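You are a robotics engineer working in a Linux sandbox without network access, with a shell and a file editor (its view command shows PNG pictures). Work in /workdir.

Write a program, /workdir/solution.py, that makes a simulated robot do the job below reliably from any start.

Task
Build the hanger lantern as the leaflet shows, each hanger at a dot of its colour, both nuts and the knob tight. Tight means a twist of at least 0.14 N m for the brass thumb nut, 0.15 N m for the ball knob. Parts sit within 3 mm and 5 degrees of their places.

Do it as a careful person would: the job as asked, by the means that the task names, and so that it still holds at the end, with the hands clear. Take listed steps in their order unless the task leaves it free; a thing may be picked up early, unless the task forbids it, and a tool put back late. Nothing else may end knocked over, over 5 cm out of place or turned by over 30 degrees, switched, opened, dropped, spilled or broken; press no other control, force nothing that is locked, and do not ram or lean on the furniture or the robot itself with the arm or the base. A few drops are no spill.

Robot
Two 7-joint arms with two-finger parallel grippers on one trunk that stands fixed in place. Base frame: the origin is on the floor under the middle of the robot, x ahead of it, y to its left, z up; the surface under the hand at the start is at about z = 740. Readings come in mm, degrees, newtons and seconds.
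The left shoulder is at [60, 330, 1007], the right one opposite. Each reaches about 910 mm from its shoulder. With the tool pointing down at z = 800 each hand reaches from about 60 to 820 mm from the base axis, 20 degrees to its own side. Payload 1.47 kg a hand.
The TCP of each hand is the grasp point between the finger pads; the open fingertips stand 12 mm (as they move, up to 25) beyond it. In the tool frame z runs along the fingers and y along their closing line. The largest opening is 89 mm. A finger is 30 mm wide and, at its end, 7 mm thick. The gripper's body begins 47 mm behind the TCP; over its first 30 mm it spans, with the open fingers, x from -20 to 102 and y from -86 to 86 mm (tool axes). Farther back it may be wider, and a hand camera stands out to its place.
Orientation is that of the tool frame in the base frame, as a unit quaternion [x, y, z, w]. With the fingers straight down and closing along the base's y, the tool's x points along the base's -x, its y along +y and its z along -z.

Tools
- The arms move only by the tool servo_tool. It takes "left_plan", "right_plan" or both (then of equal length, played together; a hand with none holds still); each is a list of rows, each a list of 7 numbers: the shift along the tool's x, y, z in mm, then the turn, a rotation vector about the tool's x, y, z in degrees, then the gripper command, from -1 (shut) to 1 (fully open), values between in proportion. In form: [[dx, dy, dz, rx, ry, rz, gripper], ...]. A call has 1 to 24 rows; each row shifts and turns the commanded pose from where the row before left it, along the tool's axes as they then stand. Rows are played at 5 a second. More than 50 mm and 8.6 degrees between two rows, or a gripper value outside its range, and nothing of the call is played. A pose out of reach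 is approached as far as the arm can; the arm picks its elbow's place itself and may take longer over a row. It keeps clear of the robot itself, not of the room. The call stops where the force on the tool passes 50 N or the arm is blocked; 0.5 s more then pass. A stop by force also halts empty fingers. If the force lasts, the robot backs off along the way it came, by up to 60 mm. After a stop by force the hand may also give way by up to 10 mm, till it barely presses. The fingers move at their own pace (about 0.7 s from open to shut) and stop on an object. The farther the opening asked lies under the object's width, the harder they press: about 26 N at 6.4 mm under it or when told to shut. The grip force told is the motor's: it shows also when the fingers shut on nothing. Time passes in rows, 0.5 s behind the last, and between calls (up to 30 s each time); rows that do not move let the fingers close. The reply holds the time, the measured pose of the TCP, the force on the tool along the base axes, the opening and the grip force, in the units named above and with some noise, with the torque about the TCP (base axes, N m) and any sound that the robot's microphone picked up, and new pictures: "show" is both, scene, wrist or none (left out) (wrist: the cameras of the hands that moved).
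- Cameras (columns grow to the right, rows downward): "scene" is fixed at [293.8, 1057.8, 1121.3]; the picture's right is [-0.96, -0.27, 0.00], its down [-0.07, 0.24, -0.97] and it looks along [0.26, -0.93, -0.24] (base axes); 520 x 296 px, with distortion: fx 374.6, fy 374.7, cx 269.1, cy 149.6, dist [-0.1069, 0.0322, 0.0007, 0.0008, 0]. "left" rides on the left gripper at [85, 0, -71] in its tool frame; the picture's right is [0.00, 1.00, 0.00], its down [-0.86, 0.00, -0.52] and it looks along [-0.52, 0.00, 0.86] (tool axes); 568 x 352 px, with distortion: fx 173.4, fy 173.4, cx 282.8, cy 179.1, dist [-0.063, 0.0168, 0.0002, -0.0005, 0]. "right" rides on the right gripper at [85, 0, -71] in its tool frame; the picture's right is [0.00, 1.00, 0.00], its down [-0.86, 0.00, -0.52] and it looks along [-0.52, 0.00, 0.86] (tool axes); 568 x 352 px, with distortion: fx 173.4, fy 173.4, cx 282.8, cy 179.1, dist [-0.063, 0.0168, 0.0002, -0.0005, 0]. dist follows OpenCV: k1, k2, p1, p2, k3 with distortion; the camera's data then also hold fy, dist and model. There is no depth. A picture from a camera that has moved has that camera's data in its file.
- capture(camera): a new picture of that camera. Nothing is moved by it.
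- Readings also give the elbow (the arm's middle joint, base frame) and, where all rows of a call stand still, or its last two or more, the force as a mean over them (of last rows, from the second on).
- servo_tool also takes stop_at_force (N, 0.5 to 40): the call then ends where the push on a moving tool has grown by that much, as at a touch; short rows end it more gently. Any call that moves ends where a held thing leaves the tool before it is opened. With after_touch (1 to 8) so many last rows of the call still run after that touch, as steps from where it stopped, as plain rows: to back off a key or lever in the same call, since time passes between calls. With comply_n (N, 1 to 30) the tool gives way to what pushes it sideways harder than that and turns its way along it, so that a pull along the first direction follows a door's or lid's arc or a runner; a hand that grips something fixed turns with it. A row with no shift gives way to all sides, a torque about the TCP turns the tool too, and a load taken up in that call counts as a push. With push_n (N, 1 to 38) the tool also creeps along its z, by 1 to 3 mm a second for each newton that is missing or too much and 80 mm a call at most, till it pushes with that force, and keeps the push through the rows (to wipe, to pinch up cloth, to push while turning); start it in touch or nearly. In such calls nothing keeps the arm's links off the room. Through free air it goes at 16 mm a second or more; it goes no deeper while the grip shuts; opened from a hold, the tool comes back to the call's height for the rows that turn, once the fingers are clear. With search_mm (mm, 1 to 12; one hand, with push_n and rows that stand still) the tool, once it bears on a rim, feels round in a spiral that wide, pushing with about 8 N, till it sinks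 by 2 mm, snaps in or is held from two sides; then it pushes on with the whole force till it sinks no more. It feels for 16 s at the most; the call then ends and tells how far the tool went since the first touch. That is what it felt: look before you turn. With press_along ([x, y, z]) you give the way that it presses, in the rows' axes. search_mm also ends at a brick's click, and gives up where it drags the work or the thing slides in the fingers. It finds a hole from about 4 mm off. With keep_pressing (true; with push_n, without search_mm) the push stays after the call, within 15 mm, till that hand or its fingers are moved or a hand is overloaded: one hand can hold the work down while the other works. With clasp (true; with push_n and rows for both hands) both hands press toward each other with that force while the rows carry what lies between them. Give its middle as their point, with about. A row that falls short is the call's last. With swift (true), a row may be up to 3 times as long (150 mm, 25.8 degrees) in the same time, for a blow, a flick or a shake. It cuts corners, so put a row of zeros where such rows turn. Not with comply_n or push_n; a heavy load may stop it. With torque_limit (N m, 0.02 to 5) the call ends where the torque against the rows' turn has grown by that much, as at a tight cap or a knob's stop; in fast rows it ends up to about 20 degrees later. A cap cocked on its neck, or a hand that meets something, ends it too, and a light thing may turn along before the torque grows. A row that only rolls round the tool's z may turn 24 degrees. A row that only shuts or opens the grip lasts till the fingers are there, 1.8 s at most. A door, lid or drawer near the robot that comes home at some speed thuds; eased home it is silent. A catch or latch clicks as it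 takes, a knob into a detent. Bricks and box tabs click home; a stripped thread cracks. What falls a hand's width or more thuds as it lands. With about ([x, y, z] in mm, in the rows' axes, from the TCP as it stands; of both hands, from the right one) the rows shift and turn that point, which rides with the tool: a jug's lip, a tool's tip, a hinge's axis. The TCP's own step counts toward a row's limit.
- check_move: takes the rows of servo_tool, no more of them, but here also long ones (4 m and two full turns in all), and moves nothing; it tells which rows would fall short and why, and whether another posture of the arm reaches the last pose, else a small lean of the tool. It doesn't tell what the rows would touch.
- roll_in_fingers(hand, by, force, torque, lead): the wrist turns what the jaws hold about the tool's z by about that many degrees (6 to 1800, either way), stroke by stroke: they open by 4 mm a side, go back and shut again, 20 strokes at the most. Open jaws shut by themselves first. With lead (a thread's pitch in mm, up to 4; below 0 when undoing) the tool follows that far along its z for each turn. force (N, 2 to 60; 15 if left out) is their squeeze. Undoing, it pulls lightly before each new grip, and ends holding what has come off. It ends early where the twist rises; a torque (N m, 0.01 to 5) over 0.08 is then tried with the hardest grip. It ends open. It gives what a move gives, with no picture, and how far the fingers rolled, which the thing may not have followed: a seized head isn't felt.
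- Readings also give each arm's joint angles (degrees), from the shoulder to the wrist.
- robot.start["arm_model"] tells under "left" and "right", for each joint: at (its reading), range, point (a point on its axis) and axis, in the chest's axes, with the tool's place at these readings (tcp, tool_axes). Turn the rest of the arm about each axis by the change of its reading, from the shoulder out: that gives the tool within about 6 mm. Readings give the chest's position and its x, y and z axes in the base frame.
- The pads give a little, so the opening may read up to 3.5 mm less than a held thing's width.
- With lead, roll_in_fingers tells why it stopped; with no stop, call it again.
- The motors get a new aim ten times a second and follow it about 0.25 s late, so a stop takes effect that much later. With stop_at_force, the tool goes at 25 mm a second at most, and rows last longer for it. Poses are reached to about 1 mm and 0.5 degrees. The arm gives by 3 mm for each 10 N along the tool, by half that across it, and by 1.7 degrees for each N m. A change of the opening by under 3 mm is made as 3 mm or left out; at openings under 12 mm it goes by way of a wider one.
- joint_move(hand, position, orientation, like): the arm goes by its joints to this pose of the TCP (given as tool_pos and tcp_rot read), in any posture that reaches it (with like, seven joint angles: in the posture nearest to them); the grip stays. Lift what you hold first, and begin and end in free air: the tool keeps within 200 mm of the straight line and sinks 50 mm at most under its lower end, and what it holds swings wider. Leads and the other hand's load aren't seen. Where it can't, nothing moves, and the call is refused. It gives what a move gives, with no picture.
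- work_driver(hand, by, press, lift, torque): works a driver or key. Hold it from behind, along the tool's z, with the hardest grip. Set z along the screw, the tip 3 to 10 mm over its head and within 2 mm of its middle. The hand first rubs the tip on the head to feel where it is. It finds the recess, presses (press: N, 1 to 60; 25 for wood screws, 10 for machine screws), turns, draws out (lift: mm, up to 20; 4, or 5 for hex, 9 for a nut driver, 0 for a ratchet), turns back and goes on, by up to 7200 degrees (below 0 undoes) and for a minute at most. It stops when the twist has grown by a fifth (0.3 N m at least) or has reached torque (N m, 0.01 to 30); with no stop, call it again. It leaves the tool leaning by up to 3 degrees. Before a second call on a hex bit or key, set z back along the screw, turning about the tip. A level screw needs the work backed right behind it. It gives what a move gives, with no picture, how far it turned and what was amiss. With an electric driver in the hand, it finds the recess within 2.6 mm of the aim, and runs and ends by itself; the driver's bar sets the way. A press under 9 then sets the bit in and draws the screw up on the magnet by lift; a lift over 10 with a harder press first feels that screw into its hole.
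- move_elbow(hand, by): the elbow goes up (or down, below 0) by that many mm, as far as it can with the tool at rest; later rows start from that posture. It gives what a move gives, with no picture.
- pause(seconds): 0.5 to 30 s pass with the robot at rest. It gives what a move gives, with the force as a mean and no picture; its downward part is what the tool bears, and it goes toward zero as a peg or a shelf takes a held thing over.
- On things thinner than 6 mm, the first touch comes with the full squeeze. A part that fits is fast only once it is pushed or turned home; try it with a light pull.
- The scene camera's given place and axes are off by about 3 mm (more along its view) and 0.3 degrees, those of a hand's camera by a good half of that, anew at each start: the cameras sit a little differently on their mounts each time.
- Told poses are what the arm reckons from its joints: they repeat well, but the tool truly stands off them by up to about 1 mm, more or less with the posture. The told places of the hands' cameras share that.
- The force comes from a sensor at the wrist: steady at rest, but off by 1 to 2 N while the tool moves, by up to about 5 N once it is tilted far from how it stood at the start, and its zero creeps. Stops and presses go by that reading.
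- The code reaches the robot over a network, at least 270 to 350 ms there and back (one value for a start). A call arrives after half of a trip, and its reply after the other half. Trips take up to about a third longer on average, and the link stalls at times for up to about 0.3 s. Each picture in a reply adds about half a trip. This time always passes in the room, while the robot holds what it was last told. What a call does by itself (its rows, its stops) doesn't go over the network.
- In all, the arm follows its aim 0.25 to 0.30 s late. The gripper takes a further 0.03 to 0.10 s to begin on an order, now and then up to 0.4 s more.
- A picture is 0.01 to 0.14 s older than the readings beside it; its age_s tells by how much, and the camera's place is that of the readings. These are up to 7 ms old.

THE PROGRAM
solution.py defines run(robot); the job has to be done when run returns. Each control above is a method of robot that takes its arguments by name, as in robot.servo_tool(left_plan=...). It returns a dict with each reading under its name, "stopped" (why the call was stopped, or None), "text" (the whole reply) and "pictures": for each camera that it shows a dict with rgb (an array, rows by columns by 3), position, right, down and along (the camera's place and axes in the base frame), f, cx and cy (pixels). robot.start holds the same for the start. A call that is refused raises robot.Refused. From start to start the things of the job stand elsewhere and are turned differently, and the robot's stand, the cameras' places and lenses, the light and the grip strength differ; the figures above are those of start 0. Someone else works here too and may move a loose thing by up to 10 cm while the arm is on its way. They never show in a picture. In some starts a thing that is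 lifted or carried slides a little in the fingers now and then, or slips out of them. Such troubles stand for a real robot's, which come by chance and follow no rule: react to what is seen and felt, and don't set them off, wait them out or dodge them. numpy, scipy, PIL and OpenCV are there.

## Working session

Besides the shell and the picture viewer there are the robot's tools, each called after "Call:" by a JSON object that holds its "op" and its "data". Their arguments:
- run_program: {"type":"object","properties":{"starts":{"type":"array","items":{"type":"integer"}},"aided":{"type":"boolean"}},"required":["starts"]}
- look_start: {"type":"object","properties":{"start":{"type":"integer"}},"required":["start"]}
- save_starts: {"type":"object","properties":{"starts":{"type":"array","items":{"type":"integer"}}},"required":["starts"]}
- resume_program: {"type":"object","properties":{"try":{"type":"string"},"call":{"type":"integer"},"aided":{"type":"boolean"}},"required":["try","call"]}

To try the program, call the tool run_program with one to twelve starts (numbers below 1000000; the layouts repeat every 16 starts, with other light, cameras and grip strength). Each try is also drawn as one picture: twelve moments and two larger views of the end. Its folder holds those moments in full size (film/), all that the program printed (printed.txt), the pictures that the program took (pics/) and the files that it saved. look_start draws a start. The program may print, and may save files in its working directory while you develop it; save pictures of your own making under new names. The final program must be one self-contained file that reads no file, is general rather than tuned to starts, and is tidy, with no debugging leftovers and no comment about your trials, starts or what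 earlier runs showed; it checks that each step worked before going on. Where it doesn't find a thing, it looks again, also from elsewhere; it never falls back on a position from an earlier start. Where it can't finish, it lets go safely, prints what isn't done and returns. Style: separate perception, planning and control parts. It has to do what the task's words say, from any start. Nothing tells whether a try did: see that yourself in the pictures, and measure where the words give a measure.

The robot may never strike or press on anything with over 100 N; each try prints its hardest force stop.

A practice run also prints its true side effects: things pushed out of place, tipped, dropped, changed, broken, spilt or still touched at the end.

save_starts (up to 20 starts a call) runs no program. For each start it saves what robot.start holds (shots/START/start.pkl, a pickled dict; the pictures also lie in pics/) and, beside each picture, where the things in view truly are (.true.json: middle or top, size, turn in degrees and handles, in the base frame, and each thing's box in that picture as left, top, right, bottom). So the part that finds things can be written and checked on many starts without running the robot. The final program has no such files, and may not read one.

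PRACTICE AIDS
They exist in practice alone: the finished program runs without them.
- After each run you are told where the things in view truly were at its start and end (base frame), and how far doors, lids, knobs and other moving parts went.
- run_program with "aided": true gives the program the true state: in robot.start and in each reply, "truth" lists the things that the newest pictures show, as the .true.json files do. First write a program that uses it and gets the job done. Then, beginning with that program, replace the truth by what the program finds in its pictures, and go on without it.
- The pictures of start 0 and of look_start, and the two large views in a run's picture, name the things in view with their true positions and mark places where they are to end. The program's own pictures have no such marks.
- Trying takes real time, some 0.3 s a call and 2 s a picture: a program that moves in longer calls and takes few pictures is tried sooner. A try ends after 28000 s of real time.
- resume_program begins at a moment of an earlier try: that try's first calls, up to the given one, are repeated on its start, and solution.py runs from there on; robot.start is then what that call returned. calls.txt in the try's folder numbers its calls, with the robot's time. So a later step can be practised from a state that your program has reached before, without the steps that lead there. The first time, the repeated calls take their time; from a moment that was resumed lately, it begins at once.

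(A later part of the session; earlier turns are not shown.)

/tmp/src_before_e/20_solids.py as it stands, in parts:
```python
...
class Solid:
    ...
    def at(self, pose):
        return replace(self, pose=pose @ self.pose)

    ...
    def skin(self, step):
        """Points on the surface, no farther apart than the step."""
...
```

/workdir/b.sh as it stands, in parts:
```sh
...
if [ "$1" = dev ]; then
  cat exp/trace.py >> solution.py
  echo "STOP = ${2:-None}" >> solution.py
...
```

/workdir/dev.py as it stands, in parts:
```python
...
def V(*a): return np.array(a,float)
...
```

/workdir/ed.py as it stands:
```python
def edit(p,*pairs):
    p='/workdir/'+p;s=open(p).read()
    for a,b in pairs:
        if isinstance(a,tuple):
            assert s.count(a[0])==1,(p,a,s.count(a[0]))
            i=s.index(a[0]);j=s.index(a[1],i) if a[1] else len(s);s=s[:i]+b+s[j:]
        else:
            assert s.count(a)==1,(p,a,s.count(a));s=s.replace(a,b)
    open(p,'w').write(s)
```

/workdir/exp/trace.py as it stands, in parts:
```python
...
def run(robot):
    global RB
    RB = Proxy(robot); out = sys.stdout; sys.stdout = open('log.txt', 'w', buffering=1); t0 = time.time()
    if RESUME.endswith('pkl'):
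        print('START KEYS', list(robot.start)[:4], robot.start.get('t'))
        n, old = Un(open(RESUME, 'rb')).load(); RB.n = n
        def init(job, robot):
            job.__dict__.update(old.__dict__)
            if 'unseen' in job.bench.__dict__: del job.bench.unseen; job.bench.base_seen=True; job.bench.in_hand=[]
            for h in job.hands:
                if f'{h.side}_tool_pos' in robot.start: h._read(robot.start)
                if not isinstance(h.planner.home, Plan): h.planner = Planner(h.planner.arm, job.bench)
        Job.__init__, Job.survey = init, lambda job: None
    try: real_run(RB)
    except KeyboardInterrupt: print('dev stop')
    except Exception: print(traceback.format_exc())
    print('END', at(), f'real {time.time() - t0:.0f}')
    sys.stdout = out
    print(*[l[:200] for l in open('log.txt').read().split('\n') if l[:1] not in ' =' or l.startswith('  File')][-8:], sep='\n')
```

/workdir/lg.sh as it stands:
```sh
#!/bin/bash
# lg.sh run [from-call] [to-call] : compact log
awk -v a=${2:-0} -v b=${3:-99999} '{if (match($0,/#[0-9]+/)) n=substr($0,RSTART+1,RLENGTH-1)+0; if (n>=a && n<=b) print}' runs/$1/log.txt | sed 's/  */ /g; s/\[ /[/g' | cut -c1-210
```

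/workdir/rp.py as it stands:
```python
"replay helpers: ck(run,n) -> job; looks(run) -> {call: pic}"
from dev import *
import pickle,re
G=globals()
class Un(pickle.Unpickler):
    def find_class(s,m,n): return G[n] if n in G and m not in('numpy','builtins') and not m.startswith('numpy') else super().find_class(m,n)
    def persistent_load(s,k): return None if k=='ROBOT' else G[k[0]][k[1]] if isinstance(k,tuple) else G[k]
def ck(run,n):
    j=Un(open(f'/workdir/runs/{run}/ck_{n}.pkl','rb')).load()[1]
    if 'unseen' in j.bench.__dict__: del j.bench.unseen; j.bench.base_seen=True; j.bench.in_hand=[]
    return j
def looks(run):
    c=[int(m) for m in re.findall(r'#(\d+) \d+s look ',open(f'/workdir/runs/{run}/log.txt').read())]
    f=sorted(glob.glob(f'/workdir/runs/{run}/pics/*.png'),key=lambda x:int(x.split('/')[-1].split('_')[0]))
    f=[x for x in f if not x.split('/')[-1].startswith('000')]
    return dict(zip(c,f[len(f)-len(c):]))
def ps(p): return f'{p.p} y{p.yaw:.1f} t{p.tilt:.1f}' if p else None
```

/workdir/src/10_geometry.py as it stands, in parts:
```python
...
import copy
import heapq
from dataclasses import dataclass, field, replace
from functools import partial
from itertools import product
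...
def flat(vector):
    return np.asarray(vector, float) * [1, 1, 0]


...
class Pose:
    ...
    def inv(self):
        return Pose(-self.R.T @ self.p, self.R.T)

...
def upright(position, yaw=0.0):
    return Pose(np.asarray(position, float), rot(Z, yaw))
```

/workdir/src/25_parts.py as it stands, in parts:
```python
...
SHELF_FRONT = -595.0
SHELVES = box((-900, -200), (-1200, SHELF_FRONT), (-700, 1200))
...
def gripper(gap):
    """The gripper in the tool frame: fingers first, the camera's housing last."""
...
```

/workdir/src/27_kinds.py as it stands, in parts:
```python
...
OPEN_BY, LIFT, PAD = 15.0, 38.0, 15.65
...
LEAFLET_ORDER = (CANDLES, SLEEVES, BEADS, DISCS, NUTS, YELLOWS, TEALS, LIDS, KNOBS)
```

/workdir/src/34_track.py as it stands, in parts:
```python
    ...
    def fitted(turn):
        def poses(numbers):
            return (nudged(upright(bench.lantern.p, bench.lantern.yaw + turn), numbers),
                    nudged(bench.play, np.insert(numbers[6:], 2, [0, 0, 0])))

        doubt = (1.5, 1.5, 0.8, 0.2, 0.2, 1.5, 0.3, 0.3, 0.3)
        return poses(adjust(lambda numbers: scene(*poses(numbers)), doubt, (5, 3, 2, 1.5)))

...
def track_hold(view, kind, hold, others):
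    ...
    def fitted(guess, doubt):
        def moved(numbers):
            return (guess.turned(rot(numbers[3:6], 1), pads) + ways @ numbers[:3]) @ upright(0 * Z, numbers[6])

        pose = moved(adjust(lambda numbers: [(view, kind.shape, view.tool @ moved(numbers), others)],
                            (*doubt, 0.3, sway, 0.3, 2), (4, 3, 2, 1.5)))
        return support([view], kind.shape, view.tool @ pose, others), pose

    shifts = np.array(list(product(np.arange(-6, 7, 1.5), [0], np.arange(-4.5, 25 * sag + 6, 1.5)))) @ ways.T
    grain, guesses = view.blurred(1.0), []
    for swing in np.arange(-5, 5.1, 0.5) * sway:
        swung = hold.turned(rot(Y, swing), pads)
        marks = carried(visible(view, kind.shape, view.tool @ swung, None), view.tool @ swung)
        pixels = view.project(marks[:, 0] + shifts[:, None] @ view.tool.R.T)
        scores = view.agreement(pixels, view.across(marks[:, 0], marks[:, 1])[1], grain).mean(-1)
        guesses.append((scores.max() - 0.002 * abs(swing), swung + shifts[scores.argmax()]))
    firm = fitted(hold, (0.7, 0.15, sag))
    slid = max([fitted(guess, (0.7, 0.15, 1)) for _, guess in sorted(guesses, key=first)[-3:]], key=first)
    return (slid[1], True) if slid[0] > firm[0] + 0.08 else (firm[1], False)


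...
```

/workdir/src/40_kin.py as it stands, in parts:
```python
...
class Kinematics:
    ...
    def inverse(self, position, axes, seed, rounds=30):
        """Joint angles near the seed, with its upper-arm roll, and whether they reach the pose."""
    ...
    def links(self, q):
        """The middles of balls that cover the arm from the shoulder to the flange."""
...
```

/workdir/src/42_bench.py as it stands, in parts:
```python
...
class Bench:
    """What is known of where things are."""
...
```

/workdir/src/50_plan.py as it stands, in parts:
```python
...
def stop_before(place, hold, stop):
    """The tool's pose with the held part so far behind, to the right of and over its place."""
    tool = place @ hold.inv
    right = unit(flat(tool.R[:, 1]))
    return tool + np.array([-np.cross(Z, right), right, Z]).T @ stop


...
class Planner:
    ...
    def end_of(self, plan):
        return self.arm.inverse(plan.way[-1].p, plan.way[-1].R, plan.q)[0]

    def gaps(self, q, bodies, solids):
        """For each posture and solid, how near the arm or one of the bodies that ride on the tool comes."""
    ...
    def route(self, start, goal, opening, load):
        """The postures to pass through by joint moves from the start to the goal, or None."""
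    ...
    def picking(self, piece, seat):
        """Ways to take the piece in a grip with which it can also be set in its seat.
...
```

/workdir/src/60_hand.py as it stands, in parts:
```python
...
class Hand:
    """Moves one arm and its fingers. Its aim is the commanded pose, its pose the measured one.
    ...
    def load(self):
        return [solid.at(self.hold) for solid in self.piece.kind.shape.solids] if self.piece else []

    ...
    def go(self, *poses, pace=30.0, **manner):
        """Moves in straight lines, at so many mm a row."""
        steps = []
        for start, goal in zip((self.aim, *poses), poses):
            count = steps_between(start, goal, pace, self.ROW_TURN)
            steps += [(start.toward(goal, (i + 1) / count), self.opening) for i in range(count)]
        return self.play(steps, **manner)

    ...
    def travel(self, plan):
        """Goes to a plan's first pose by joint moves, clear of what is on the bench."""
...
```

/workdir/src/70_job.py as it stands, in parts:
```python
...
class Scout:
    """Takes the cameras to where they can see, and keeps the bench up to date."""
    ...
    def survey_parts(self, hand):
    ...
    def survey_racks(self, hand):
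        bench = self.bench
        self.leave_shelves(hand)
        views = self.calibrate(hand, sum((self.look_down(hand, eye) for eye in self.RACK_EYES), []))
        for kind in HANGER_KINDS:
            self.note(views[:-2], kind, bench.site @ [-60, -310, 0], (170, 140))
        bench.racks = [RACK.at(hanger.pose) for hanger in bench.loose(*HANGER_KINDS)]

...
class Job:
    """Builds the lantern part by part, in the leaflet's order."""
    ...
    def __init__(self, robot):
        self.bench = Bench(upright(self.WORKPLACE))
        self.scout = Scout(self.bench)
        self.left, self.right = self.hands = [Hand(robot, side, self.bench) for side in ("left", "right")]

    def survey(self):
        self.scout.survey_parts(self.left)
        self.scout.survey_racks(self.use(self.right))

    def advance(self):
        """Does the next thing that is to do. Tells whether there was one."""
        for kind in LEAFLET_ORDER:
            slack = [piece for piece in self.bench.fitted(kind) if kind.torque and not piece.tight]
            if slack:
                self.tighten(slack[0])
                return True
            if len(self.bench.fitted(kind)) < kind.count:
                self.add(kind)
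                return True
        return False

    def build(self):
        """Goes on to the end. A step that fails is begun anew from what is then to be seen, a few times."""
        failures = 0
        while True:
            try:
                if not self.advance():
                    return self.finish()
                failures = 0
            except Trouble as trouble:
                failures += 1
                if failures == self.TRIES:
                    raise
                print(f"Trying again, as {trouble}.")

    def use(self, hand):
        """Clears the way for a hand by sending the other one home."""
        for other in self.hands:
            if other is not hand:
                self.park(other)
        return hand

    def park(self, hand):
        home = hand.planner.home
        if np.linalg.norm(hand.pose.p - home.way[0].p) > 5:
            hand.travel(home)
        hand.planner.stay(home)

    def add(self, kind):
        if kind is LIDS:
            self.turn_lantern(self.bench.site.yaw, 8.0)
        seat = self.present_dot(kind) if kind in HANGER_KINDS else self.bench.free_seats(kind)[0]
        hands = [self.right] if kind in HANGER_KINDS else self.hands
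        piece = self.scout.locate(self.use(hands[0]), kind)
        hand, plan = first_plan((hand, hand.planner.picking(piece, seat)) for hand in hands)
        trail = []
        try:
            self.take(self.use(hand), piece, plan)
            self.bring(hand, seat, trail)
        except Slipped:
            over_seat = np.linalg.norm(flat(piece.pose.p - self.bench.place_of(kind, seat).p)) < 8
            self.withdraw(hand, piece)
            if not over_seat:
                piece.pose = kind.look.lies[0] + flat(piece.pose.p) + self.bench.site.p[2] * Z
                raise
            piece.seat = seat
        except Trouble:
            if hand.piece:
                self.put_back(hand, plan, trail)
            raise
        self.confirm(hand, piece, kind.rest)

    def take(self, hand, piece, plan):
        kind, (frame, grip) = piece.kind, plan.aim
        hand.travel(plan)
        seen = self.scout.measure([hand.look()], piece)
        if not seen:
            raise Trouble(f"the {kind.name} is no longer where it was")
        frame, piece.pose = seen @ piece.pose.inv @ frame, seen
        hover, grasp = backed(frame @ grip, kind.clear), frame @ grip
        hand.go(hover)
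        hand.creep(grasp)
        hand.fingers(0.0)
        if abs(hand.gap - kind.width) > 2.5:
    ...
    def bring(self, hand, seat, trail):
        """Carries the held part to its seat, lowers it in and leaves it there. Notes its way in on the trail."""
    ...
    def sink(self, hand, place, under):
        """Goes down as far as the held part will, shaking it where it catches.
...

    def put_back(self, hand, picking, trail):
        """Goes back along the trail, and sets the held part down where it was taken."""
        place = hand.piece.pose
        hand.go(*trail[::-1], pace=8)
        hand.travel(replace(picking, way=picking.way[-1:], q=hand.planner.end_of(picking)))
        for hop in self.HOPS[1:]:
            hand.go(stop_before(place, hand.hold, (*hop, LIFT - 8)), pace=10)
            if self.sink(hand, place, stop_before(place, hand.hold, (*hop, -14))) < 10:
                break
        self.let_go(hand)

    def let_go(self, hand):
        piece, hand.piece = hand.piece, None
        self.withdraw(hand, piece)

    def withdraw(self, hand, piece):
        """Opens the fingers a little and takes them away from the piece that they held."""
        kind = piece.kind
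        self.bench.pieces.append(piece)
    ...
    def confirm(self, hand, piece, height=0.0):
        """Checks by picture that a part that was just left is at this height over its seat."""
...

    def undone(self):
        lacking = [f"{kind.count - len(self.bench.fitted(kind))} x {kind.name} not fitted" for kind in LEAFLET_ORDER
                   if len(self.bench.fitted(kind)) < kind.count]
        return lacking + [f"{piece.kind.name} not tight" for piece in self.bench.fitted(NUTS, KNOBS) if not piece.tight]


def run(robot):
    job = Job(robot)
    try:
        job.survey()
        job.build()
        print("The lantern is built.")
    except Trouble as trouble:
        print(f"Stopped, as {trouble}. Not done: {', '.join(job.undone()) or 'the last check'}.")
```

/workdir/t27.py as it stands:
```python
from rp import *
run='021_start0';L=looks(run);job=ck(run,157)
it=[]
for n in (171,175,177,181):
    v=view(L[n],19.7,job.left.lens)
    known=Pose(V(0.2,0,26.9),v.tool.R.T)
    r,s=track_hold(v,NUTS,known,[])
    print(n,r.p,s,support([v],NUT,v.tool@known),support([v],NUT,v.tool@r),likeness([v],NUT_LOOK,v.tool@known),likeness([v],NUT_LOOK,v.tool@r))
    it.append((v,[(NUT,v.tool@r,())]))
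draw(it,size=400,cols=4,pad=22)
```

View /workdir/v/a.png

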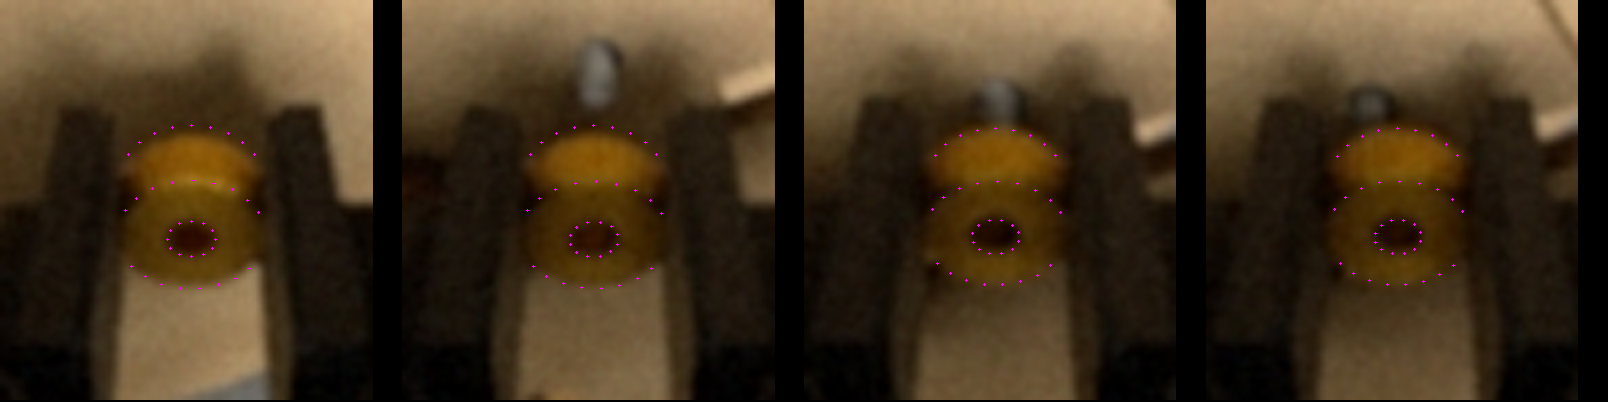

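```bash
cd /workdir && cat > /tmp/e.py <<'EOF'
from ed import edit
edit('src/34_track.py',("product(np.arange(-6, 7, 1.5), [0], np.arange(-4.5, 25 * sag + 6, 1.5))","product(sag * np.linspace(-3, 3, 5), [0], np.arange(-4.5, 25 * sag + 6, 1.5))"),
("fitted(guess, (0.7, 0.15, 1))","fitted(guess, (0.4, 0.15, 1))"))
EOF
PYTHONPATH=. python /tmp/e.py; python t27.py; python t26.py 023_start17 023_start25 023_start26 | grep -v "vs log.*was 0.[34].$"; python t26.py 021_start0 | grep -v "hanger  vs"
cat > t28.py <<'EOF'
from rp import *
import os
BXY={0:(567,4),3:(567,4),1:(517,4),2:(617,54),12:(617,54),4:(667,104),11:(667,104),13:(667,104),5:(567,54),9:(567,54),6:(667,-46),7:(567,104),8:(567,104),14:(567,104),10:(567,-46),15:(567,-46)}
for s in sorted(int(x) for x in os.listdir('shots')):
    st=pickle.load(open(f'shots/{s}/start.pkl','rb'))
    class R: start=st
    b=Bench(upright(V(*BXY[s%16],749)));b.base_seen=True;L,H=Hand(R,'left',b),Hand(R,'right',b)
    site=b.site
    near=lambda pose:min(solid.at(site.inv@pose).skin(20)[:,1].min() for solid in gripper(89))-SHELF_FRONT
    n0=near(H.pose);q=H.posture;pose=H.pose
    if n0<5:
        pose=H.pose+(10-n0)*site.R[:,1];q=H.planner.arm.inverse(pose.p,pose.R,q)[0]
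    lk=(H.planner.arm.links(q)[:,1].min()-60-site.p[1]-SHELF_FRONT)
    if n0>40 and lk>20: continue
    H.pose,H.q=pose,q
    eye=Scout.RACK_EYES[0];pl=H.planner.looks(b.site@flat(eye),[-Z],eye[2],H.posture,H.opening)
    for p in pl[:4]:
        r=H.route(p)
        if r is not None: break
    if r is None: print(s,'NO ROUTE',round(n0),round(lk));continue
    qs=np.concatenate([np.linspace(a,c,20) for a,c in zip([q]+r,r)])
    g=H.planner.gaps(qs,gripper(89),[SHELVES.at(site)])[:,0]
    print(s,s%16,'hand',round(n0),'links',round(lk),H.pose.p.round(),len(r),'gap start',round(g[0]),'min',round(g.min()),'at',g.argmin())
EOF
python t28.py
```

```text
171 [ 0.13 -0.04 26.92] False 0.3978550038216617 0.4003185058094894 0.3978550038216617 0.4003185058094894
175 [ 0.16 -0.01 26.91] False 0.3291059627364181 0.33535228133704026 0.3291059627364181 0.33535228133704026
177 [ 0.26 -0.01 26.91] False 0.26494519008302886 0.25938122546750736 0.26494519008302886 0.25938122546750736
181 [ 0.41 -0.01 26.92] False 0.28747267546626604 0.26977740683701357 0.28747267546626604 0.26977740683701357
  023_start17 86 sleeve  vs log [-0.61  0.04  1.01] vs known [-0.98 -0.05  2.32] [-0.02  0.31  0.06] sup 0.60 was 0.58
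023_start17 30 0.28s
  023_start25 48 candle SLID vs log [-0.06  0.01  0.05] vs known [-13.06   0.21   9.65] [-0.09 -0.16 -0.1 ] sup 0.71 was 0.71
023_start25 16 0.28s
023_start26 19 0.28s
  021_start0 642 teal hanger SLID vs log [0.05 1.97 0.32] vs known [ 0.15  4.97 -1.68] [-0.6   0.49 -1.67] sup 0.40 was 0.47
021_start0 66 0.34s
0 0 hand 252 links 7 [ 388. -253. 1058.] 1 gap start 7 min 7 at 0
1 1 hand 247 links -4 [ 384. -258. 1094.] 1 gap start -4 min -4 at 0
2 2 hand 231 links 3 [ 405. -224. 1079.] 1 gap start 3 min 3 at 0
4 4 hand 256 links -32 [ 362. -149. 1130.] 1 gap start -32 min -32 at 0
5 5 hand 269 links -11 [ 424. -186. 1041.] 1 gap start -11 min -11 at 0
7 7 hand 299 links 19 [ 377. -106. 1126.] 1 gap start 19 min 19 at 0
8 8 hand 262 links -26 [ 365. -143. 1112.] 1 gap start -26 min -26 at 0
9 9 hand 242 links -4 [ 410. -213. 1045.] 1 gap start -4 min -4 at 0
14 14 hand 281 links -2 [ 371. -124. 1144.] 1 gap start -2 min -2 at 0
29 13 hand -110 links 36 [ 288. -395. 1244.] 1 gap start 10 min 10 at 0
33 1 hand 298 links 20 [ 414. -207. 1048.] 1 gap start 20 min 20 at 0
34 2 hand -77 links 36 [ 273. -445. 1240.] 1 gap start 10 min 10 at 0
35 3 hand -42 links 36 [ 258. -495. 1080.] 1 gap start 10 min 10 at 0
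36 4 hand 267 links -25 [ 366. -138. 1088.] 1 gap start -25 min -25 at 0
37 5 hand 257 links 18 [ 418. -198. 1074.] 1 gap start 18 min 18 at 0
38 6 hand -11 links 36 [ 234. -545. 1101.] 1 gap start 10 min 10 at 0
39 7 hand 256 links -34 [ 362. -149. 1083.] 1 gap start -34 min -34 at 0
41 9 hand 263 links 19 [ 420. -192. 1041.] 1 gap start 19 min 19 at 0
43 11 hand 278 links -9 [ 371. -127. 1107.] 1 gap start -9 min -9 at 0
44 12 hand 286 links -2 [ 354. -169. 1124.] 1 gap start -2 min -2 at 0
45 13 hand 257 links -33 [ 363. -149. 1124.] 1 gap start -33 min -33 at 0
46 14 hand 289 links 7 [ 374. -116. 1140.] 1 gap start 7 min 7 at 0
49 1 hand 285 links 15 [ 408. -220. 1089.] 1 gap start 15 min 15 at 0
50 2 hand 282 links 4 [ 429. -173. 1075.] 1 gap start 4 min 4 at 0
51 3 hand 260 links -1 [ 393. -245. 1105.] 1 gap start -1 min -1 at 0
52 4 hand 256 links -26 [ 362. -149. 1118.] 1 gap start -26 min -26 at 0
53 5 hand 251 links 9 [ 415. -204. 1090.] 1 gap start 9 min 9 at 0
54 6 hand -12 links 36 [ 234. -545. 1070.] 1 gap start 10 min 10 at 0
55 7 hand 255 links -6 [ 438. -150. 1044.] 1 gap start -6 min -6 at 0
56 8 hand 227 links -9 [ 428. -178. 1071.] 1 gap start -9 min -9 at 0
58 10 hand -13 links 36 [ 232. -545. 1219.] 1 gap start 10 min 10 at 0
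59 11 hand 269 links -22 [ 368. -136. 1111.] 1 gap start -22 min -22 at 0
60 12 hand 274 links -12 [ 347. -182. 1121.] 1 gap start -12 min -12 at 0
61 13 hand 262 links 1 [ 440. -143. 1047.] 1 gap start 1 min 1 at 0
62 14 hand 231 links -7 [ 429. -174. 1070.] 1 gap start -7 min -7 at 0
68 4 hand 282 links -8 [ 372. -123. 1093.] 1 gap start -8 min -8 at 0
71 7 hand 267 links 18 [ 442. -138. 1062.] 1 gap start 18 min 18 at 0
72 8 hand 298 links 16 [ 377. -107. 1148.] 1 gap start 16 min 16 at 0
75 11 hand 240 links -6 [ 432. -165. 1039.] 1 gap start -6 min -6 at 0
77 13 hand -110 links 36 [ 288. -395. 1240.] 1 gap start 10 min 10 at 0
78 14 hand 245 links -2 [ 435. -160. 1066.] 1 gap start -2 min -2 at 0
84 4 hand -108 links 36 [ 289. -395. 1239.] 1 gap start 10 min 10 at 0
87 7 hand 209 links -30 [ 420. -196. 1088.] 1 gap start -30 min -30 at 0
```

```bash
cd /workdir && cat > /tmp/e.py <<'EOF'
from ed import edit
edit('src/10_geometry.py',('import heapq\n','import heapq\nfrom contextlib import suppress\n'))
edit('src/70_job.py',
(('    def survey(self):','        for kind in LEAFLET_ORDER:\n            slack'),'''    def survey(self):
        self.scout.survey_parts(self.left)
        self.scout.survey_racks(self.use(self.right))
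        self.surveyed = True

    def advance(self):
        """Does the next thing that is to do. Tells whether there was one."""
        if not self.surveyed:
            self.survey()
            return True
'''),
('''for side in ("left", "right")]
''','''for side in ("left", "right")]
        self.surveyed = False
'''),
(('''        trail = []
        try:
            self.take(''','''        except Slipped:'''),'''        try:
            self.move(self.use(hand), piece, plan, seat)
'''),
('''        except Trouble:
            if hand.piece:
                self.put_back(hand, plan, trail)
            raise
        self.confirm(hand, piece, kind.rest)
''','''        self.confirm(hand, piece, kind.rest)

    def move(self, hand, piece, picking, seat):
        """Takes the piece to its seat, or back if it won't go there."""
        trail = []
        try:
            self.take(hand, piece, picking)
            self.bring(hand, seat, trail)
        except Trouble:
            if hand.piece:
                self.put_back(hand, picking, trail)
            raise
'''),
(('    def put_back(','    def let_go('),'''    def put_back(self, hand, picking, trail):
        """Goes back along the trail and sets the held part down where it was taken, or else on what is under it."""
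        place = hand.piece.pose
        try:
            hand.go(*trail[::-1], pace=8)
            hand.travel(replace(picking, way=picking.way[-1:], q=hand.planner.end_of(picking)))
            for hop in self.HOPS[1:]:
                hand.go(stop_before(place, hand.hold, (*hop, LIFT - 8)), pace=10)
                if self.sink(hand, place, stop_before(place, hand.hold, (*hop, -14))) < 10:
                    break
        except Trouble:
            if not hand.piece:
                raise
            hand.go(hand.aim - 400 * Z, pace=4, stop_at_force=3)
            hand.piece.pose = hand.pose @ hand.hold
        self.let_go(hand)

'''),
('''    def undone(self):''','''    def give_up(self):
        for hand in self.hands:
            with suppress(Trouble):
                if hand.piece:
                    self.let_go(hand)
                self.park(hand)

    def undone(self):'''),
('''        job.survey()
        job.build()''','''        job.build()'''),
('''    except Trouble as trouble:
        print(f"Stopped''','''    except Trouble as trouble:
        job.give_up()
        print(f"Stopped'''))
edit('exp/trace.py',("Job.__init__, Job.survey = init, lambda job: None","Job.__init__ = init"),("            job.__dict__.update(old.__dict__)\n","            job.surveyed = True; job.__dict__.update(old.__dict__)\n"))
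EOF
PYTHONPATH=. python /tmp/e.py; ./b.sh dev "lambda j: RB.t>2600"
```

```text
1947 solution.py
```

Call:
{"op": "run_program", "data": {"starts": [17,25,22,29], "aided": true}}

```text
start 17: the program ran to its end; ended at 1090 s after 537 calls; force stops 0; side effects: none; picture: runs/027_start17/film.png
truly, at the start (base frame, mm): battery candle middle [340.0, 73.0, 799.0], turned 90.0 degrees; frosted sleeve middle [617.0, 210.0, 816.0], turned -90.0 degrees; wooden bead middle [477.0, 164.0, 757.0], turned 107.0 degrees; wooden bead middle [357.0, 169.0, 757.0], turned -78.0 degrees; slotted disc middle [417.0, 353.0, 790.0], turned -90.0 degrees; yellow hanger middle [403.0, -220.0, 877.0], turned 0.0 degrees; teal hanger middle [403.0, -275.0, 877.0], turned 0.0 degrees; yellow hanger middle [403.0, -330.0, 877.0], turned 0.0 degrees; teal hanger middle [403.0, -385.0, 877.0], turned 0.0 degrees; yellow hanger middle [543.0, -220.0, 877.0], turned 0.0 degrees; teal hanger middle [543.0, -275.0, 877.0], turned 0.0 degrees; yellow hanger middle [543.0, -330.0, 877.0], turned 0.0 degrees; teal hanger middle [543.0, -385.0, 877.0], turned 0.0 degrees; tin lid middle [592.0, 353.0, 766.0], turned -90.0 degrees; brass thumb nut middle [502.0, 230.0, 755.0], turned -90.0 degrees; brass thumb nut middle [420.0, 160.0, 755.0], turned -176.0 degrees
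truly, at the end (base frame, mm): battery candle middle [518.0, 5.0, 815.0], turned 47.0 degrees; frosted sleeve middle [519.0, 4.0, 838.0], turned -13.0 degrees; slotted disc middle [519.0, 5.0, 1004.0], turned -88.0 degrees; yellow hanger middle [474.0, 103.0, 877.0], turned 115.0 degrees; teal hanger middle [556.0, 106.0, 877.0], turned 70.0 degrees; yellow hanger middle [564.0, -93.0, 877.0], turned -65.0 degrees; teal hanger middle [545.0, -328.0, 777.0], turned -129.0 degrees; yellow hanger middle [421.0, -40.0, 877.0], turned -155.0 degrees; teal hanger middle [620.0, -33.0, 877.0], turned -20.0 degrees; yellow hanger middle [617.0, 50.0, 877.0], turned 25.0 degrees; teal hanger middle [418.0, 42.0, 877.0], turned 160.0 degrees; tin lid middle [593.0, 353.0, 766.0], turned -90.0 degrees; brass thumb nut middle [517.0, 51.0, 986.0], turned -119.0 degrees; brass thumb nut middle [521.0, -41.0, 986.0], turned 171.0 degrees; ball knob middle [550.0, 205.0, 764.0], turned -90.0 degrees
Trying again, as the teal hanger slipped out of the fingers.
Trying again, as the teal hanger is no longer where it was.
Trying again, as the teal hanger is no longer where it was.
Stopped, as the teal hanger is no longer where it was. Not done: 1 x teal hanger not fitted, 1 x lid not fitted, 1 x knob not fitted.
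END #537 1090s real 2143

start 25: the program ran to its end; ended at 1771 s after 791 calls; force stops 0; side effects: none; picture: runs/027_start25/film.png
truly, at the start (base frame, mm): battery candle middle [427.0, 223.0, 799.0], turned -177.0 degrees; frosted sleeve middle [722.0, 271.0, 816.0], turned 89.0 degrees; wooden bead middle [631.0, 273.0, 757.0], turned 99.0 degrees; wooden bead middle [383.0, 157.0, 757.0], turned -34.0 degrees; slotted disc middle [459.0, 452.0, 790.0], turned -89.0 degrees; yellow hanger middle [453.0, -170.0, 877.0], turned 0.0 degrees; teal hanger middle [453.0, -225.0, 877.0], turned 0.0 degrees; yellow hanger middle [453.0, -280.0, 877.0], turned 0.0 degrees; teal hanger middle [453.0, -335.0, 877.0], turned 0.0 degrees; yellow hanger middle [593.0, -170.0, 877.0], turned 0.0 degrees; teal hanger middle [593.0, -225.0, 877.0], turned 0.0 degrees; yellow hanger middle [593.0, -280.0, 877.0], turned 0.0 degrees; teal hanger middle [593.0, -335.0, 877.0], turned 0.0 degrees; tin lid middle [642.0, 403.0, 766.0], turned -90.0 degrees; brass thumb nut middle [476.0, 230.0, 755.0], turned -156.0 degrees; brass thumb nut middle [480.0, 175.0, 755.0], turned 54.0 degrees
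truly, at the end (base frame, mm): battery candle middle [572.0, 58.0, 815.0], turned 106.0 degrees; frosted sleeve middle [571.0, 58.0, 838.0], turned 74.0 degrees; slotted disc middle [572.0, 58.0, 1004.0], turned -91.0 degrees; yellow hanger middle [456.0, -167.0, 877.0], turned 0.0 degrees; teal hanger middle [456.0, -222.0, 877.0], turned 0.0 degrees; yellow hanger middle [456.0, -277.0, 877.0], turned 0.0 degrees; teal hanger middle [456.0, -332.0, 877.0], turned 0.0 degrees; yellow hanger middle [596.0, -167.0, 877.0], turned 0.0 degrees; teal hanger middle [596.0, -222.0, 877.0], turned 0.0 degrees; yellow hanger middle [596.0, -277.0, 877.0], turned 0.0 degrees; teal hanger middle [596.0, -332.0, 877.0], turned 0.0 degrees; tin lid middle [650.0, 405.0, 766.0], turned -90.0 degrees; brass thumb nut middle [572.0, 103.0, 986.0], turned 80.0 degrees; brass thumb nut middle [571.0, 11.0, 986.0], turned 39.0 degrees; ball knob middle [557.0, 287.0, 764.0], turned -144.0 degrees; primer spray can middle [230.0, -660.0, 1311.0], turned 180.0 degrees
Trying again, as the disc slipped out of the fingers.
Trying again, as the nut slipped out of the fingers.
Trying again, as the nut does not go into its seat.
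Trying again, as the nut does not get tight.
Trying again, as the nut does not get tight.
Trying again, as the nut does not get tight.
Stopped, as the nut does not get tight. Not done: 4 x yellow hanger not fitted, 4 x teal hanger not fitted, 1 x lid not fitted, 1 x knob not fitted, nut not tight.
END #791 1771s real 5168

start 22: the program ran to its end; ended at 1178 s after 506 calls; force stops 0; side effects: lantern disc is still touched; picture: runs/027_start22/film.png
truly, at the start (base frame, mm): battery candle middle [515.0, 142.0, 799.0], turned -136.0 degrees; frosted sleeve middle [767.0, 160.0, 816.0], turned -90.0 degrees; wooden bead middle [852.0, 119.0, 750.0], turned -94.0 degrees; wooden bead middle [505.0, 58.0, 757.0], turned 160.0 degrees; slotted disc middle [546.0, 316.0, 790.0], turned -90.0 degrees; yellow hanger middle [553.0, -270.0, 877.0], turned 0.0 degrees; teal hanger middle [553.0, -325.0, 877.0], turned 0.0 degrees; yellow hanger middle [553.0, -380.0, 877.0], turned 0.0 degrees; teal hanger middle [553.0, -435.0, 877.0], turned 0.0 degrees; yellow hanger middle [693.0, -270.0, 877.0], turned 0.0 degrees; teal hanger middle [693.0, -325.0, 877.0], turned 0.0 degrees; yellow hanger middle [693.0, -380.0, 877.0], turned 0.0 degrees; teal hanger middle [693.0, -435.0, 877.0], turned 0.0 degrees; tin lid middle [742.0, 303.0, 766.0], turned -90.0 degrees; brass thumb nut middle [583.0, 193.0, 755.0], turned -160.0 degrees; brass thumb nut middle [609.0, 75.0, 755.0], turned 177.0 degrees
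truly, at the end (base frame, mm): frosted sleeve middle [392.0, -273.0, 931.0], turned -110.0 degrees; slotted disc middle [391.0, -272.0, 1097.0], turned 55.0 degrees; yellow hanger middle [415.0, -167.0, 971.0], turned 77.0 degrees; teal hanger middle [554.0, -325.0, 877.0], turned 0.0 degrees; yellow hanger middle [367.0, -377.0, 970.0], turned -103.0 degrees; teal hanger middle [554.0, -435.0, 877.0], turned 0.0 degrees; yellow hanger middle [286.0, -249.0, 970.0], turned 167.0 degrees; teal hanger middle [694.0, -325.0, 877.0], turned 0.0 degrees; yellow hanger middle [496.0, -296.0, 971.0], turned -13.0 degrees; teal hanger middle [694.0, -435.0, 877.0], turned 0.0 degrees; tin lid middle [743.0, 303.0, 766.0], turned -90.0 degrees; brass thumb nut middle [417.0, -235.0, 1079.0], turned 150.0 degrees; brass thumb nut middle [364.0, -310.0, 1078.0], turned 176.0 degrees; ball knob middle [700.0, 155.0, 764.0], turned -90.0 degrees; lantern base middle [391.0, -272.0, 963.0], turned -125.0 degrees
Trying again, as no arm reaches there clear of other things.
Trying again, as no arm reaches there clear of other things.
Trying again, as no arm reaches there clear of other things.
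Stopped, as no arm reaches there clear of other things. Not done: 4 x teal hanger not fitted, 1 x lid not fitted, 1 x knob not fitted.
END #505 1178s real 2407

start 29: the program ran to its end; ended at 851 s after 365 calls; force stops 0; side effects: none; picture: runs/027_start29/film.png
truly, at the start (base frame, mm): battery candle middle [526.0, 277.0, 799.0], turned -134.0 degrees; frosted sleeve middle [767.0, 310.0, 816.0], turned -90.0 degrees; wooden bead middle [606.0, 345.0, 757.0], turned -175.0 degrees; wooden bead middle [629.0, 272.0, 757.0], turned 4.0 degrees; slotted disc middle [535.0, 543.0, 789.0], turned 117.0 degrees; yellow hanger middle [553.0, -120.0, 877.0], turned 0.0 degrees; teal hanger middle [553.0, -175.0, 877.0], turned 0.0 degrees; yellow hanger middle [553.0, -230.0, 877.0], turned 0.0 degrees; teal hanger middle [553.0, -285.0, 877.0], turned 0.0 degrees; yellow hanger middle [693.0, -120.0, 877.0], turned 0.0 degrees; teal hanger middle [693.0, -175.0, 877.0], turned 0.0 degrees; yellow hanger middle [693.0, -230.0, 877.0], turned 0.0 degrees; teal hanger middle [693.0, -285.0, 877.0], turned 0.0 degrees; tin lid middle [742.0, 453.0, 766.0], turned -90.0 degrees; brass thumb nut middle [652.0, 330.0, 755.0], turned -90.0 degrees; brass thumb nut middle [587.0, 220.0, 755.0], turned -72.0 degrees
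truly, at the end (base frame, mm): frosted sleeve middle [669.0, 105.0, 838.0], turned -90.0 degrees; slotted disc middle [670.0, 105.0, 1004.0], turned 90.0 degrees; yellow hanger middle [554.0, -119.0, 877.0], turned 0.0 degrees; teal hanger middle [554.0, -174.0, 877.0], turned 0.0 degrees; yellow hanger middle [554.0, -229.0, 877.0], turned 0.0 degrees; teal hanger middle [554.0, -284.0, 877.0], turned 0.0 degrees; yellow hanger middle [694.0, -119.0, 877.0], turned 0.0 degrees; teal hanger middle [694.0, -174.0, 877.0], turned 0.0 degrees; yellow hanger middle [694.0, -229.0, 877.0], turned 0.0 degrees; teal hanger middle [694.0, -284.0, 877.0], turned 0.0 degrees; tin lid middle [743.0, 454.0, 766.0], turned -90.0 degrees; brass thumb nut middle [653.0, 331.0, 755.0], turned -90.0 degrees; brass thumb nut middle [669.0, 59.0, 986.0], turned -106.0 degrees; ball knob middle [700.0, 306.0, 764.0], turned -90.0 degrees; primer spray can middle [330.0, -610.0, 1311.0], turned -180.0 degrees; black spray paint can middle [230.0, -630.0, 1311.0], turned -165.0 degrees
Trying again, as the fingers did not close on the bead as they should.
Trying again, as the left arm did not get through (out of reach).
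Trying again, as the left arm did not get through (out of reach).
Trying again, as the left arm did not get through (out of reach).
Stopped, as the left arm did not get through (out of reach). Not done: 1 x nut not fitted, 4 x yellow hanger not fitted, 4 x teal hanger not fitted, 1 x lid not fitted, 1 x knob not fitted, nut not ti
END #365 850s real 2105
```

```bash
cd /workdir; grep "^==\|^Trying\|^Stopped\|TEAM\|turn_lantern" runs/027_start22/log.txt | cut -c1-150; ./lg.sh 027_start22 478 510
```

```text
== #27 60s add candle
== #52 116s add sleeve
== #79 176s add bead
== #102 222s add bead
== #142 315s add disc
== #164 360s add nut
== #211 452s tighten nut
  TEAM right az105 l0 240 c11 hold az-45 l60 c6 1.3s
== #260 588s add nut
== #288 638s tighten nut
  TEAM left az0 l8 72 c12 hold az-45 l45 c7 2.9s
== #375 913s add yellow hanger
 - #375 913s turn_lantern 45 5
== #404 972s add yellow hanger
 - #404 972s turn_lantern -225 5
== #434 1033s add yellow hanger
 - #434 1033s turn_lantern -135 5
== #465 1094s add yellow hanger
 - #465 1094s turn_lantern -45 5
== #494 1150s add teal hanger
 - #494 1150s turn_lantern -90 5
Trying again, as no arm reaches there clear of other things.
== #503 1167s add teal hanger
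 - #503 1167s turn_lantern -90 5
Trying again, as no arm reaches there clear of other things.
== #503 1167s add teal hanger
 - #503 1167s turn_lantern -90 5
Trying again, as no arm reaches there clear of other things.
== #503 1167s add teal hanger
 - #503 1167s turn_lantern -90 5
Stopped, as no arm reaches there clear of other things. Not done: 4 x teal hanger not fitted, 1 x lid not fitted, 1 x knob not fitted.
 #478 1119s play1 r p[519.3 -394.7 1050.1] e[0.4 -0.1 0.8] F[0.6 -1. -0.1] Tz0.03 gap30.9
 #479 1122s play9 r p[518.8 -380.3 1011.7] e[0.5 0.5 -0.1] F[0.5 -1.1 0.2] Tz0.04 gap30.9
 #480 1124s play1 r p[518.6 -380.4 1011.9] e[0.3 0.4 0.1] F[-0.1 -1.1 0.3] Tz0.03 gap16.0
 #481 1125s play4 r p[518.3 -380.8 1050.1] e[0. 0.1 0.3] F[0.6 -1. -0.6] Tz0.03 gap16.0
 #482 1125s look right off [-0.4 0.3 0. ]
 hold [-87.8 1.3 243.2] d [-0.4 1.3 -0.2] rot [-0.1 -0.2 -0.5] sup 0.51 world [514.7 -379.7 791.3] y-0.0 t0.7
 truth yellow hanger [554.0, -381.0, 915.0] 0.0 1 [789.0, 1041.0]
 - #482 1125s bring
 PLAN right az89 l20 c7 [-16, 1, 0, 104, 19, 83, -109] 0.3s
 #483 1128s play1 r p[518.5 -380.6 1049.8] e[0.2 0.3 0. ] F[0.4 -1.1 -0.5] Tz0.03 gap16.0
 #484 1133s play23 r p[613.7 -161.4 1050.3] e[0.6 -0.1 -0.1] F[0.1 -1.1 -0.8] Tz0.04 gap16.0
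 #485 1133s look right off [0.1 0.5 -0. ]
 hold [-87.5 1.4 243.7] d [-0.1 1.4 0.3] rot [-0.2 -0. -0.4] sup 0.52 world [613.4 -161.2 791.4] y-114.8 t0.2
 truth yellow hanger [599.0, -196.0, 916.0] -115.0 0 [791.0, 1041.0]
 lantern [668.4 -44.2 749.4] y-47.2 t0.1 top [668. -44.4 989.4] play [0.2 0.8] 0.2 sup 0.49 0.72
 #486 1137s play8 r p[629.7 -126.1 1042.9] e[0. 0.5 -0.3] F[0. -0.8 -0.4] Tz0.04 gap16.0
 #487 1137s look right off [-0.5 0.2 -0.1]
 hold [-87.9 1.2 243.5] d [-0.6 1.2 0.1] rot [-0.1 -0.1 -0.5] sup 0.52 world [628.9 -126.3 784.2] y-114.6 t0.3
 truth yellow hanger [615.0, -162.0, 909.0] -115.0 0 [784.0, 1034.0]
 lantern [668.5 -44.3 749.6] y-47.4 t0.1 top [668.1 -44.7 989.6] play [0. 0.6] 0.3 sup 0.43 0.69
 #488 1140s play5 r p[639. -106.6 1042. ] e[0.2 0.4 -0.3] F[0.1 -1.1 -0.4] Tz0.06 gap16.0
 #489 1140s look right off [-0.4 0.5 -0.3]
 hold [-88. 1.4 243.4] d [-0.6 1.4 -0. ] rot [-0.2 -0.2 -0.5] sup 0.51 world [638. -106.7 783.2] y-114.6 t0.4
 truth yellow hanger [624.0, -142.0, 908.0] -115.0 0 [783.0, 1033.0]
 lantern [668.6 -44.3 749.6] y-47.3 t0.1 top [668.4 -44.6 989.6] play [-0.2 0.6] 0.3 sup 0.43 0.62
 - #489 1140s lower
 #490 1142s play1 r p[639.2 -106.9 1040.9] e[0.4 -0.1 0.6] F[0.2 -1.2 -0.4] Tz0.05 gap16.0
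 #491 1146s TOUCH17 r p[639.4 -106.9 1012.1] e[0.6 -0.1 -0. ] F[0.1 -1.1 0.2] Tz0.06 gap16.0
 HEIGHT -0.2
 #492 1148s play3 r p[638.2 -108.3 1011.9] e[0.3 0.3 -0.2] F[0.1 -0.9 0. ] Tz0.05 gap20.1
 #493 1150s play5 r p[625.3 -102.4 1049.3] e[-0.1 0.4 -0.4] F[0.3 -1. -0.1] Tz0.05 gap20.1
 - #493 1150s confirm yellow hanger 0
 #494 1150s look right off [-0.4 0.4 -0.4]
 lantern [668.7 -44.4 749.5] y-47.2 t0.1 top [668.7 -44.7 989.5] play [-0.2 0.5] 0.3 sup 0.36 0.63
 measure yellow hanger [639.5 -107.6 752.7] y-114.6 t0.5 d [-0.1 -0.1 -0.7] like 0.52
 truth yellow hanger [624.0, -143.0, 877.0] -115.0 1 [752.0, 1003.0]
== #494 1150s add teal hanger
 - #494 1150s turn_lantern -90 5
 PLAN right az-2 l3 c9 [25, 46, 0, 39, 0, 92, 27] 0.2s
 #495 1153s play1 r p[625.5 -102.7 1049.2] e[0.1 0.1 -0.5] F[0.3 -1. 0. ] Tz0.05 gap73.4
 #496 1155s jm r p[602.5 -74.4 1099.1] e[-0.2 1.2 0.2] F[0.8 -1.3 -0.1] Tz0.01 gap73.4 q [25, 25, 0, 63, 0, 89, 27]
 #497 1157s jm r p[666.2 -46. 1039.1] e[0.1 -0.1 0.2] F[0.3 -1.2 0. ] Tz0.01 gap73.4 q [25, 45, 0, 40, 0, 92, 27]
 #498 1157s look right off [-0.3 0. 0. ]
 lantern [668.3 -44.3 749.7] y-47.1 t0.1 top [668.6 -44.6 989.7] play [-0. 0.4] 0.1 sup 0.34 0.58
 #499 1159s play1 r p[665.4 -46.2 1040.1] e[-0.3 -0.4 1. ] F[0.2 -1.2 -0.2] Tz0.02 gap73.4
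 #500 1162s play8 r p[667.1 -45.6 1004.3] e[-0.3 -0.6 1.2] F[0.2 -1. 0.2] Tz0.01 gap73.4
 #501 1165s play10 r p[666.6 -45.6 1004. ] e[-0.8 -0.6 0.9] F[0.3 -1.1 0.2] Tz0.02 gap73.4
 #502 1167s play4 r p[666. -45.4 1038.2] e[0.3 0.4 -0.9] F[0.1 -1. -0.1] Tz0.01 gap73.4
 #503 1167s look right off [-0. 0.6 -0.4]
 lantern [668.1 -44.9 749.8] y-87.8 t0.1 top [667.9 -45.4 989.8] play [-0.1 0.3] 0.3 sup 0.35 0.61
Trying again, as no arm reaches there clear of other things.
== #503 1167s add teal hanger
 - #503 1167s turn_lantern -90 5
Trying again, as no arm reaches there clear of other things.
== #503 1167s add teal hanger
 - #503 1167s turn_lantern -90 5
Trying again, as no arm reaches there clear of other things.
== #503 1167s add teal hanger
 - #503 1167s turn_lantern -90 5
 #504 1174s play1 r p[665. -45.8 1039.5] e[-0.7 -0. 0.4] F[2.7 -0.1 2.6] Tz0.02 gap6.1
 #505 1178s jm r p[385.4 -272.3 1131.6] e[0.4 0.2 -0.5] F[0.4 -0.8 -8.9] Tz0.03 gap5.1 q [10, -35, 0, 124, 0, 82, 0]
Stopped, as no arm reaches there clear of other things. Not done: 4 x teal hanger not fitted, 1 x lid not fitted, 1 x knob not fitted.
END #505 1178s real 2407
```

```bash
cd /workdir && for s in 17 25 22 29; do echo $s $(stat -c '%y' runs/027_start$s/ck_0.pkl | cut -c12-19) $(stat -c '%y' runs/027_start$s/log.txt | cut -c12-19) $(stat -c '%y' runs/027_start$s/film.png | cut -c12-19); done; ls runs | tail -8; grep "^==\|^Trying\|^Stopped\|TEAM\|SLID" runs/027_start25/log.txt | cut -c1-150;  grep "^==\|^Trying\|^Stopped\|TEAM\|SLID" runs/027_start17/log.txt | cut -c1-150; grep "^==\|^Trying\|^Stopped\|TEAM\|SLID" runs/027_start29/log.txt | cut -c1-150
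```

```text
17 14:23:15 14:58:58 00:00:00
25 14:23:15 15:49:23 00:00:00
22 14:23:15 15:03:22 00:00:00
29 14:23:15 14:58:21 00:00:00
023_start26
023_start27
023_start29
023_start31
027_start17
027_start22
027_start25
027_start29
== #27 62s add candle
== #51 114s add sleeve
== #78 170s add bead
Trying again, as the bead slipped out of the fingers.
== #95 202s add bead
== #118 239s add bead
== #146 299s add disc
Trying again, as the disc slipped out of the fingers.
== #162 328s add disc
== #188 378s add nut
== #218 432s tighten nut
  TEAM left az60 l0 240 c7 hold az-45 l45 c7 2.1s
== #270 569s add nut
Trying again, as the nut slipped out of the fingers.
== #285 596s add nut
Trying again, as the nut does not go into its seat.
== #361 708s add nut
== #405 778s tighten nut
  TEAM left az75 l0 240 c7 hold az-44 l45 c7 2.3s
Trying again, as the nut does not get tight.
== #491 1009s tighten nut
  TEAM left az-30 l0 120 c7 hold az-44 l45 c7 2.4s
Trying again, as the nut does not get tight.
== #591 1267s tighten nut
  TEAM left az-30 l0 120 c7 hold az-44 l45 c7 2.2s
Trying again, as the nut does not get tight.
== #691 1522s tighten nut
  TEAM left az-30 l0 120 c7 hold az-45 l45 c7 2.3s
Stopped, as the nut does not get tight. Not done: 4 x yellow hanger not fitted, 4 x teal hanger not fitted, 1 x lid not fitted, 1 x knob not fitted, n
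== #26 59s add candle
== #51 109s add sleeve
== #78 168s add bead
== #102 210s add bead
== #125 252s add disc
== #148 299s add nut
== #180 353s tighten nut
  TEAM left az60 l0 240 c8 hold az135 l45 c7 1.2s
== #228 481s add nut
== #256 528s tighten nut
  TEAM left az60 l0 240 c7 hold az134 l45 c7 1.3s
== #301 649s add yellow hanger
== #331 705s add yellow hanger
== #360 759s add yellow hanger
== #389 814s add yellow hanger
== #417 866s add teal hanger
== #450 925s add teal hanger
== #479 981s add teal hanger
== #508 1038s add teal hanger
     SLID
Trying again, as the teal hanger slipped out of the fingers.
== #528 1076s add teal hanger
Trying again, as the teal hanger is no longer where it was.
== #531 1079s add teal hanger
Trying again, as the teal hanger is no longer where it was.
== #533 1082s add teal hanger
Stopped, as the teal hanger is no longer where it was. Not done: 1 x teal hanger not fitted, 1 x lid not fitted, 1 x knob not fitted.
== #28 65s add candle
== #52 118s add sleeve
== #80 176s add bead
Trying again, as the fingers did not close on the bead as they should.
== #93 199s add bead
== #118 250s add bead
== #141 291s add disc
== #166 343s add nut
== #204 411s tighten nut
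  TEAM left az15 l4 120 c10 hold az-0 l45 c8 2.7s
Trying again, as the left arm did not get through (out of reach).
== #269 642s tighten nut
  TEAM left az-30 l4 96 c12 hold az0 l45 c8 3.5s
Trying again, as the left arm did not get through (out of reach).
== #301 713s tighten nut
  TEAM left az-30 l4 96 c13 hold az-0 l45 c8 3.0s
Trying again, as the left arm did not get through (out of reach).
== #333 782s tighten nut
  TEAM left az-30 l4 96 c13 hold az-0 l45 c8 3.1s
Stopped, as the left arm did not get through (out of reach). Not done: 1 x nut not fitted, 4 x yellow hanger not fitted, 4 x teal hanger not fitted, 1
```

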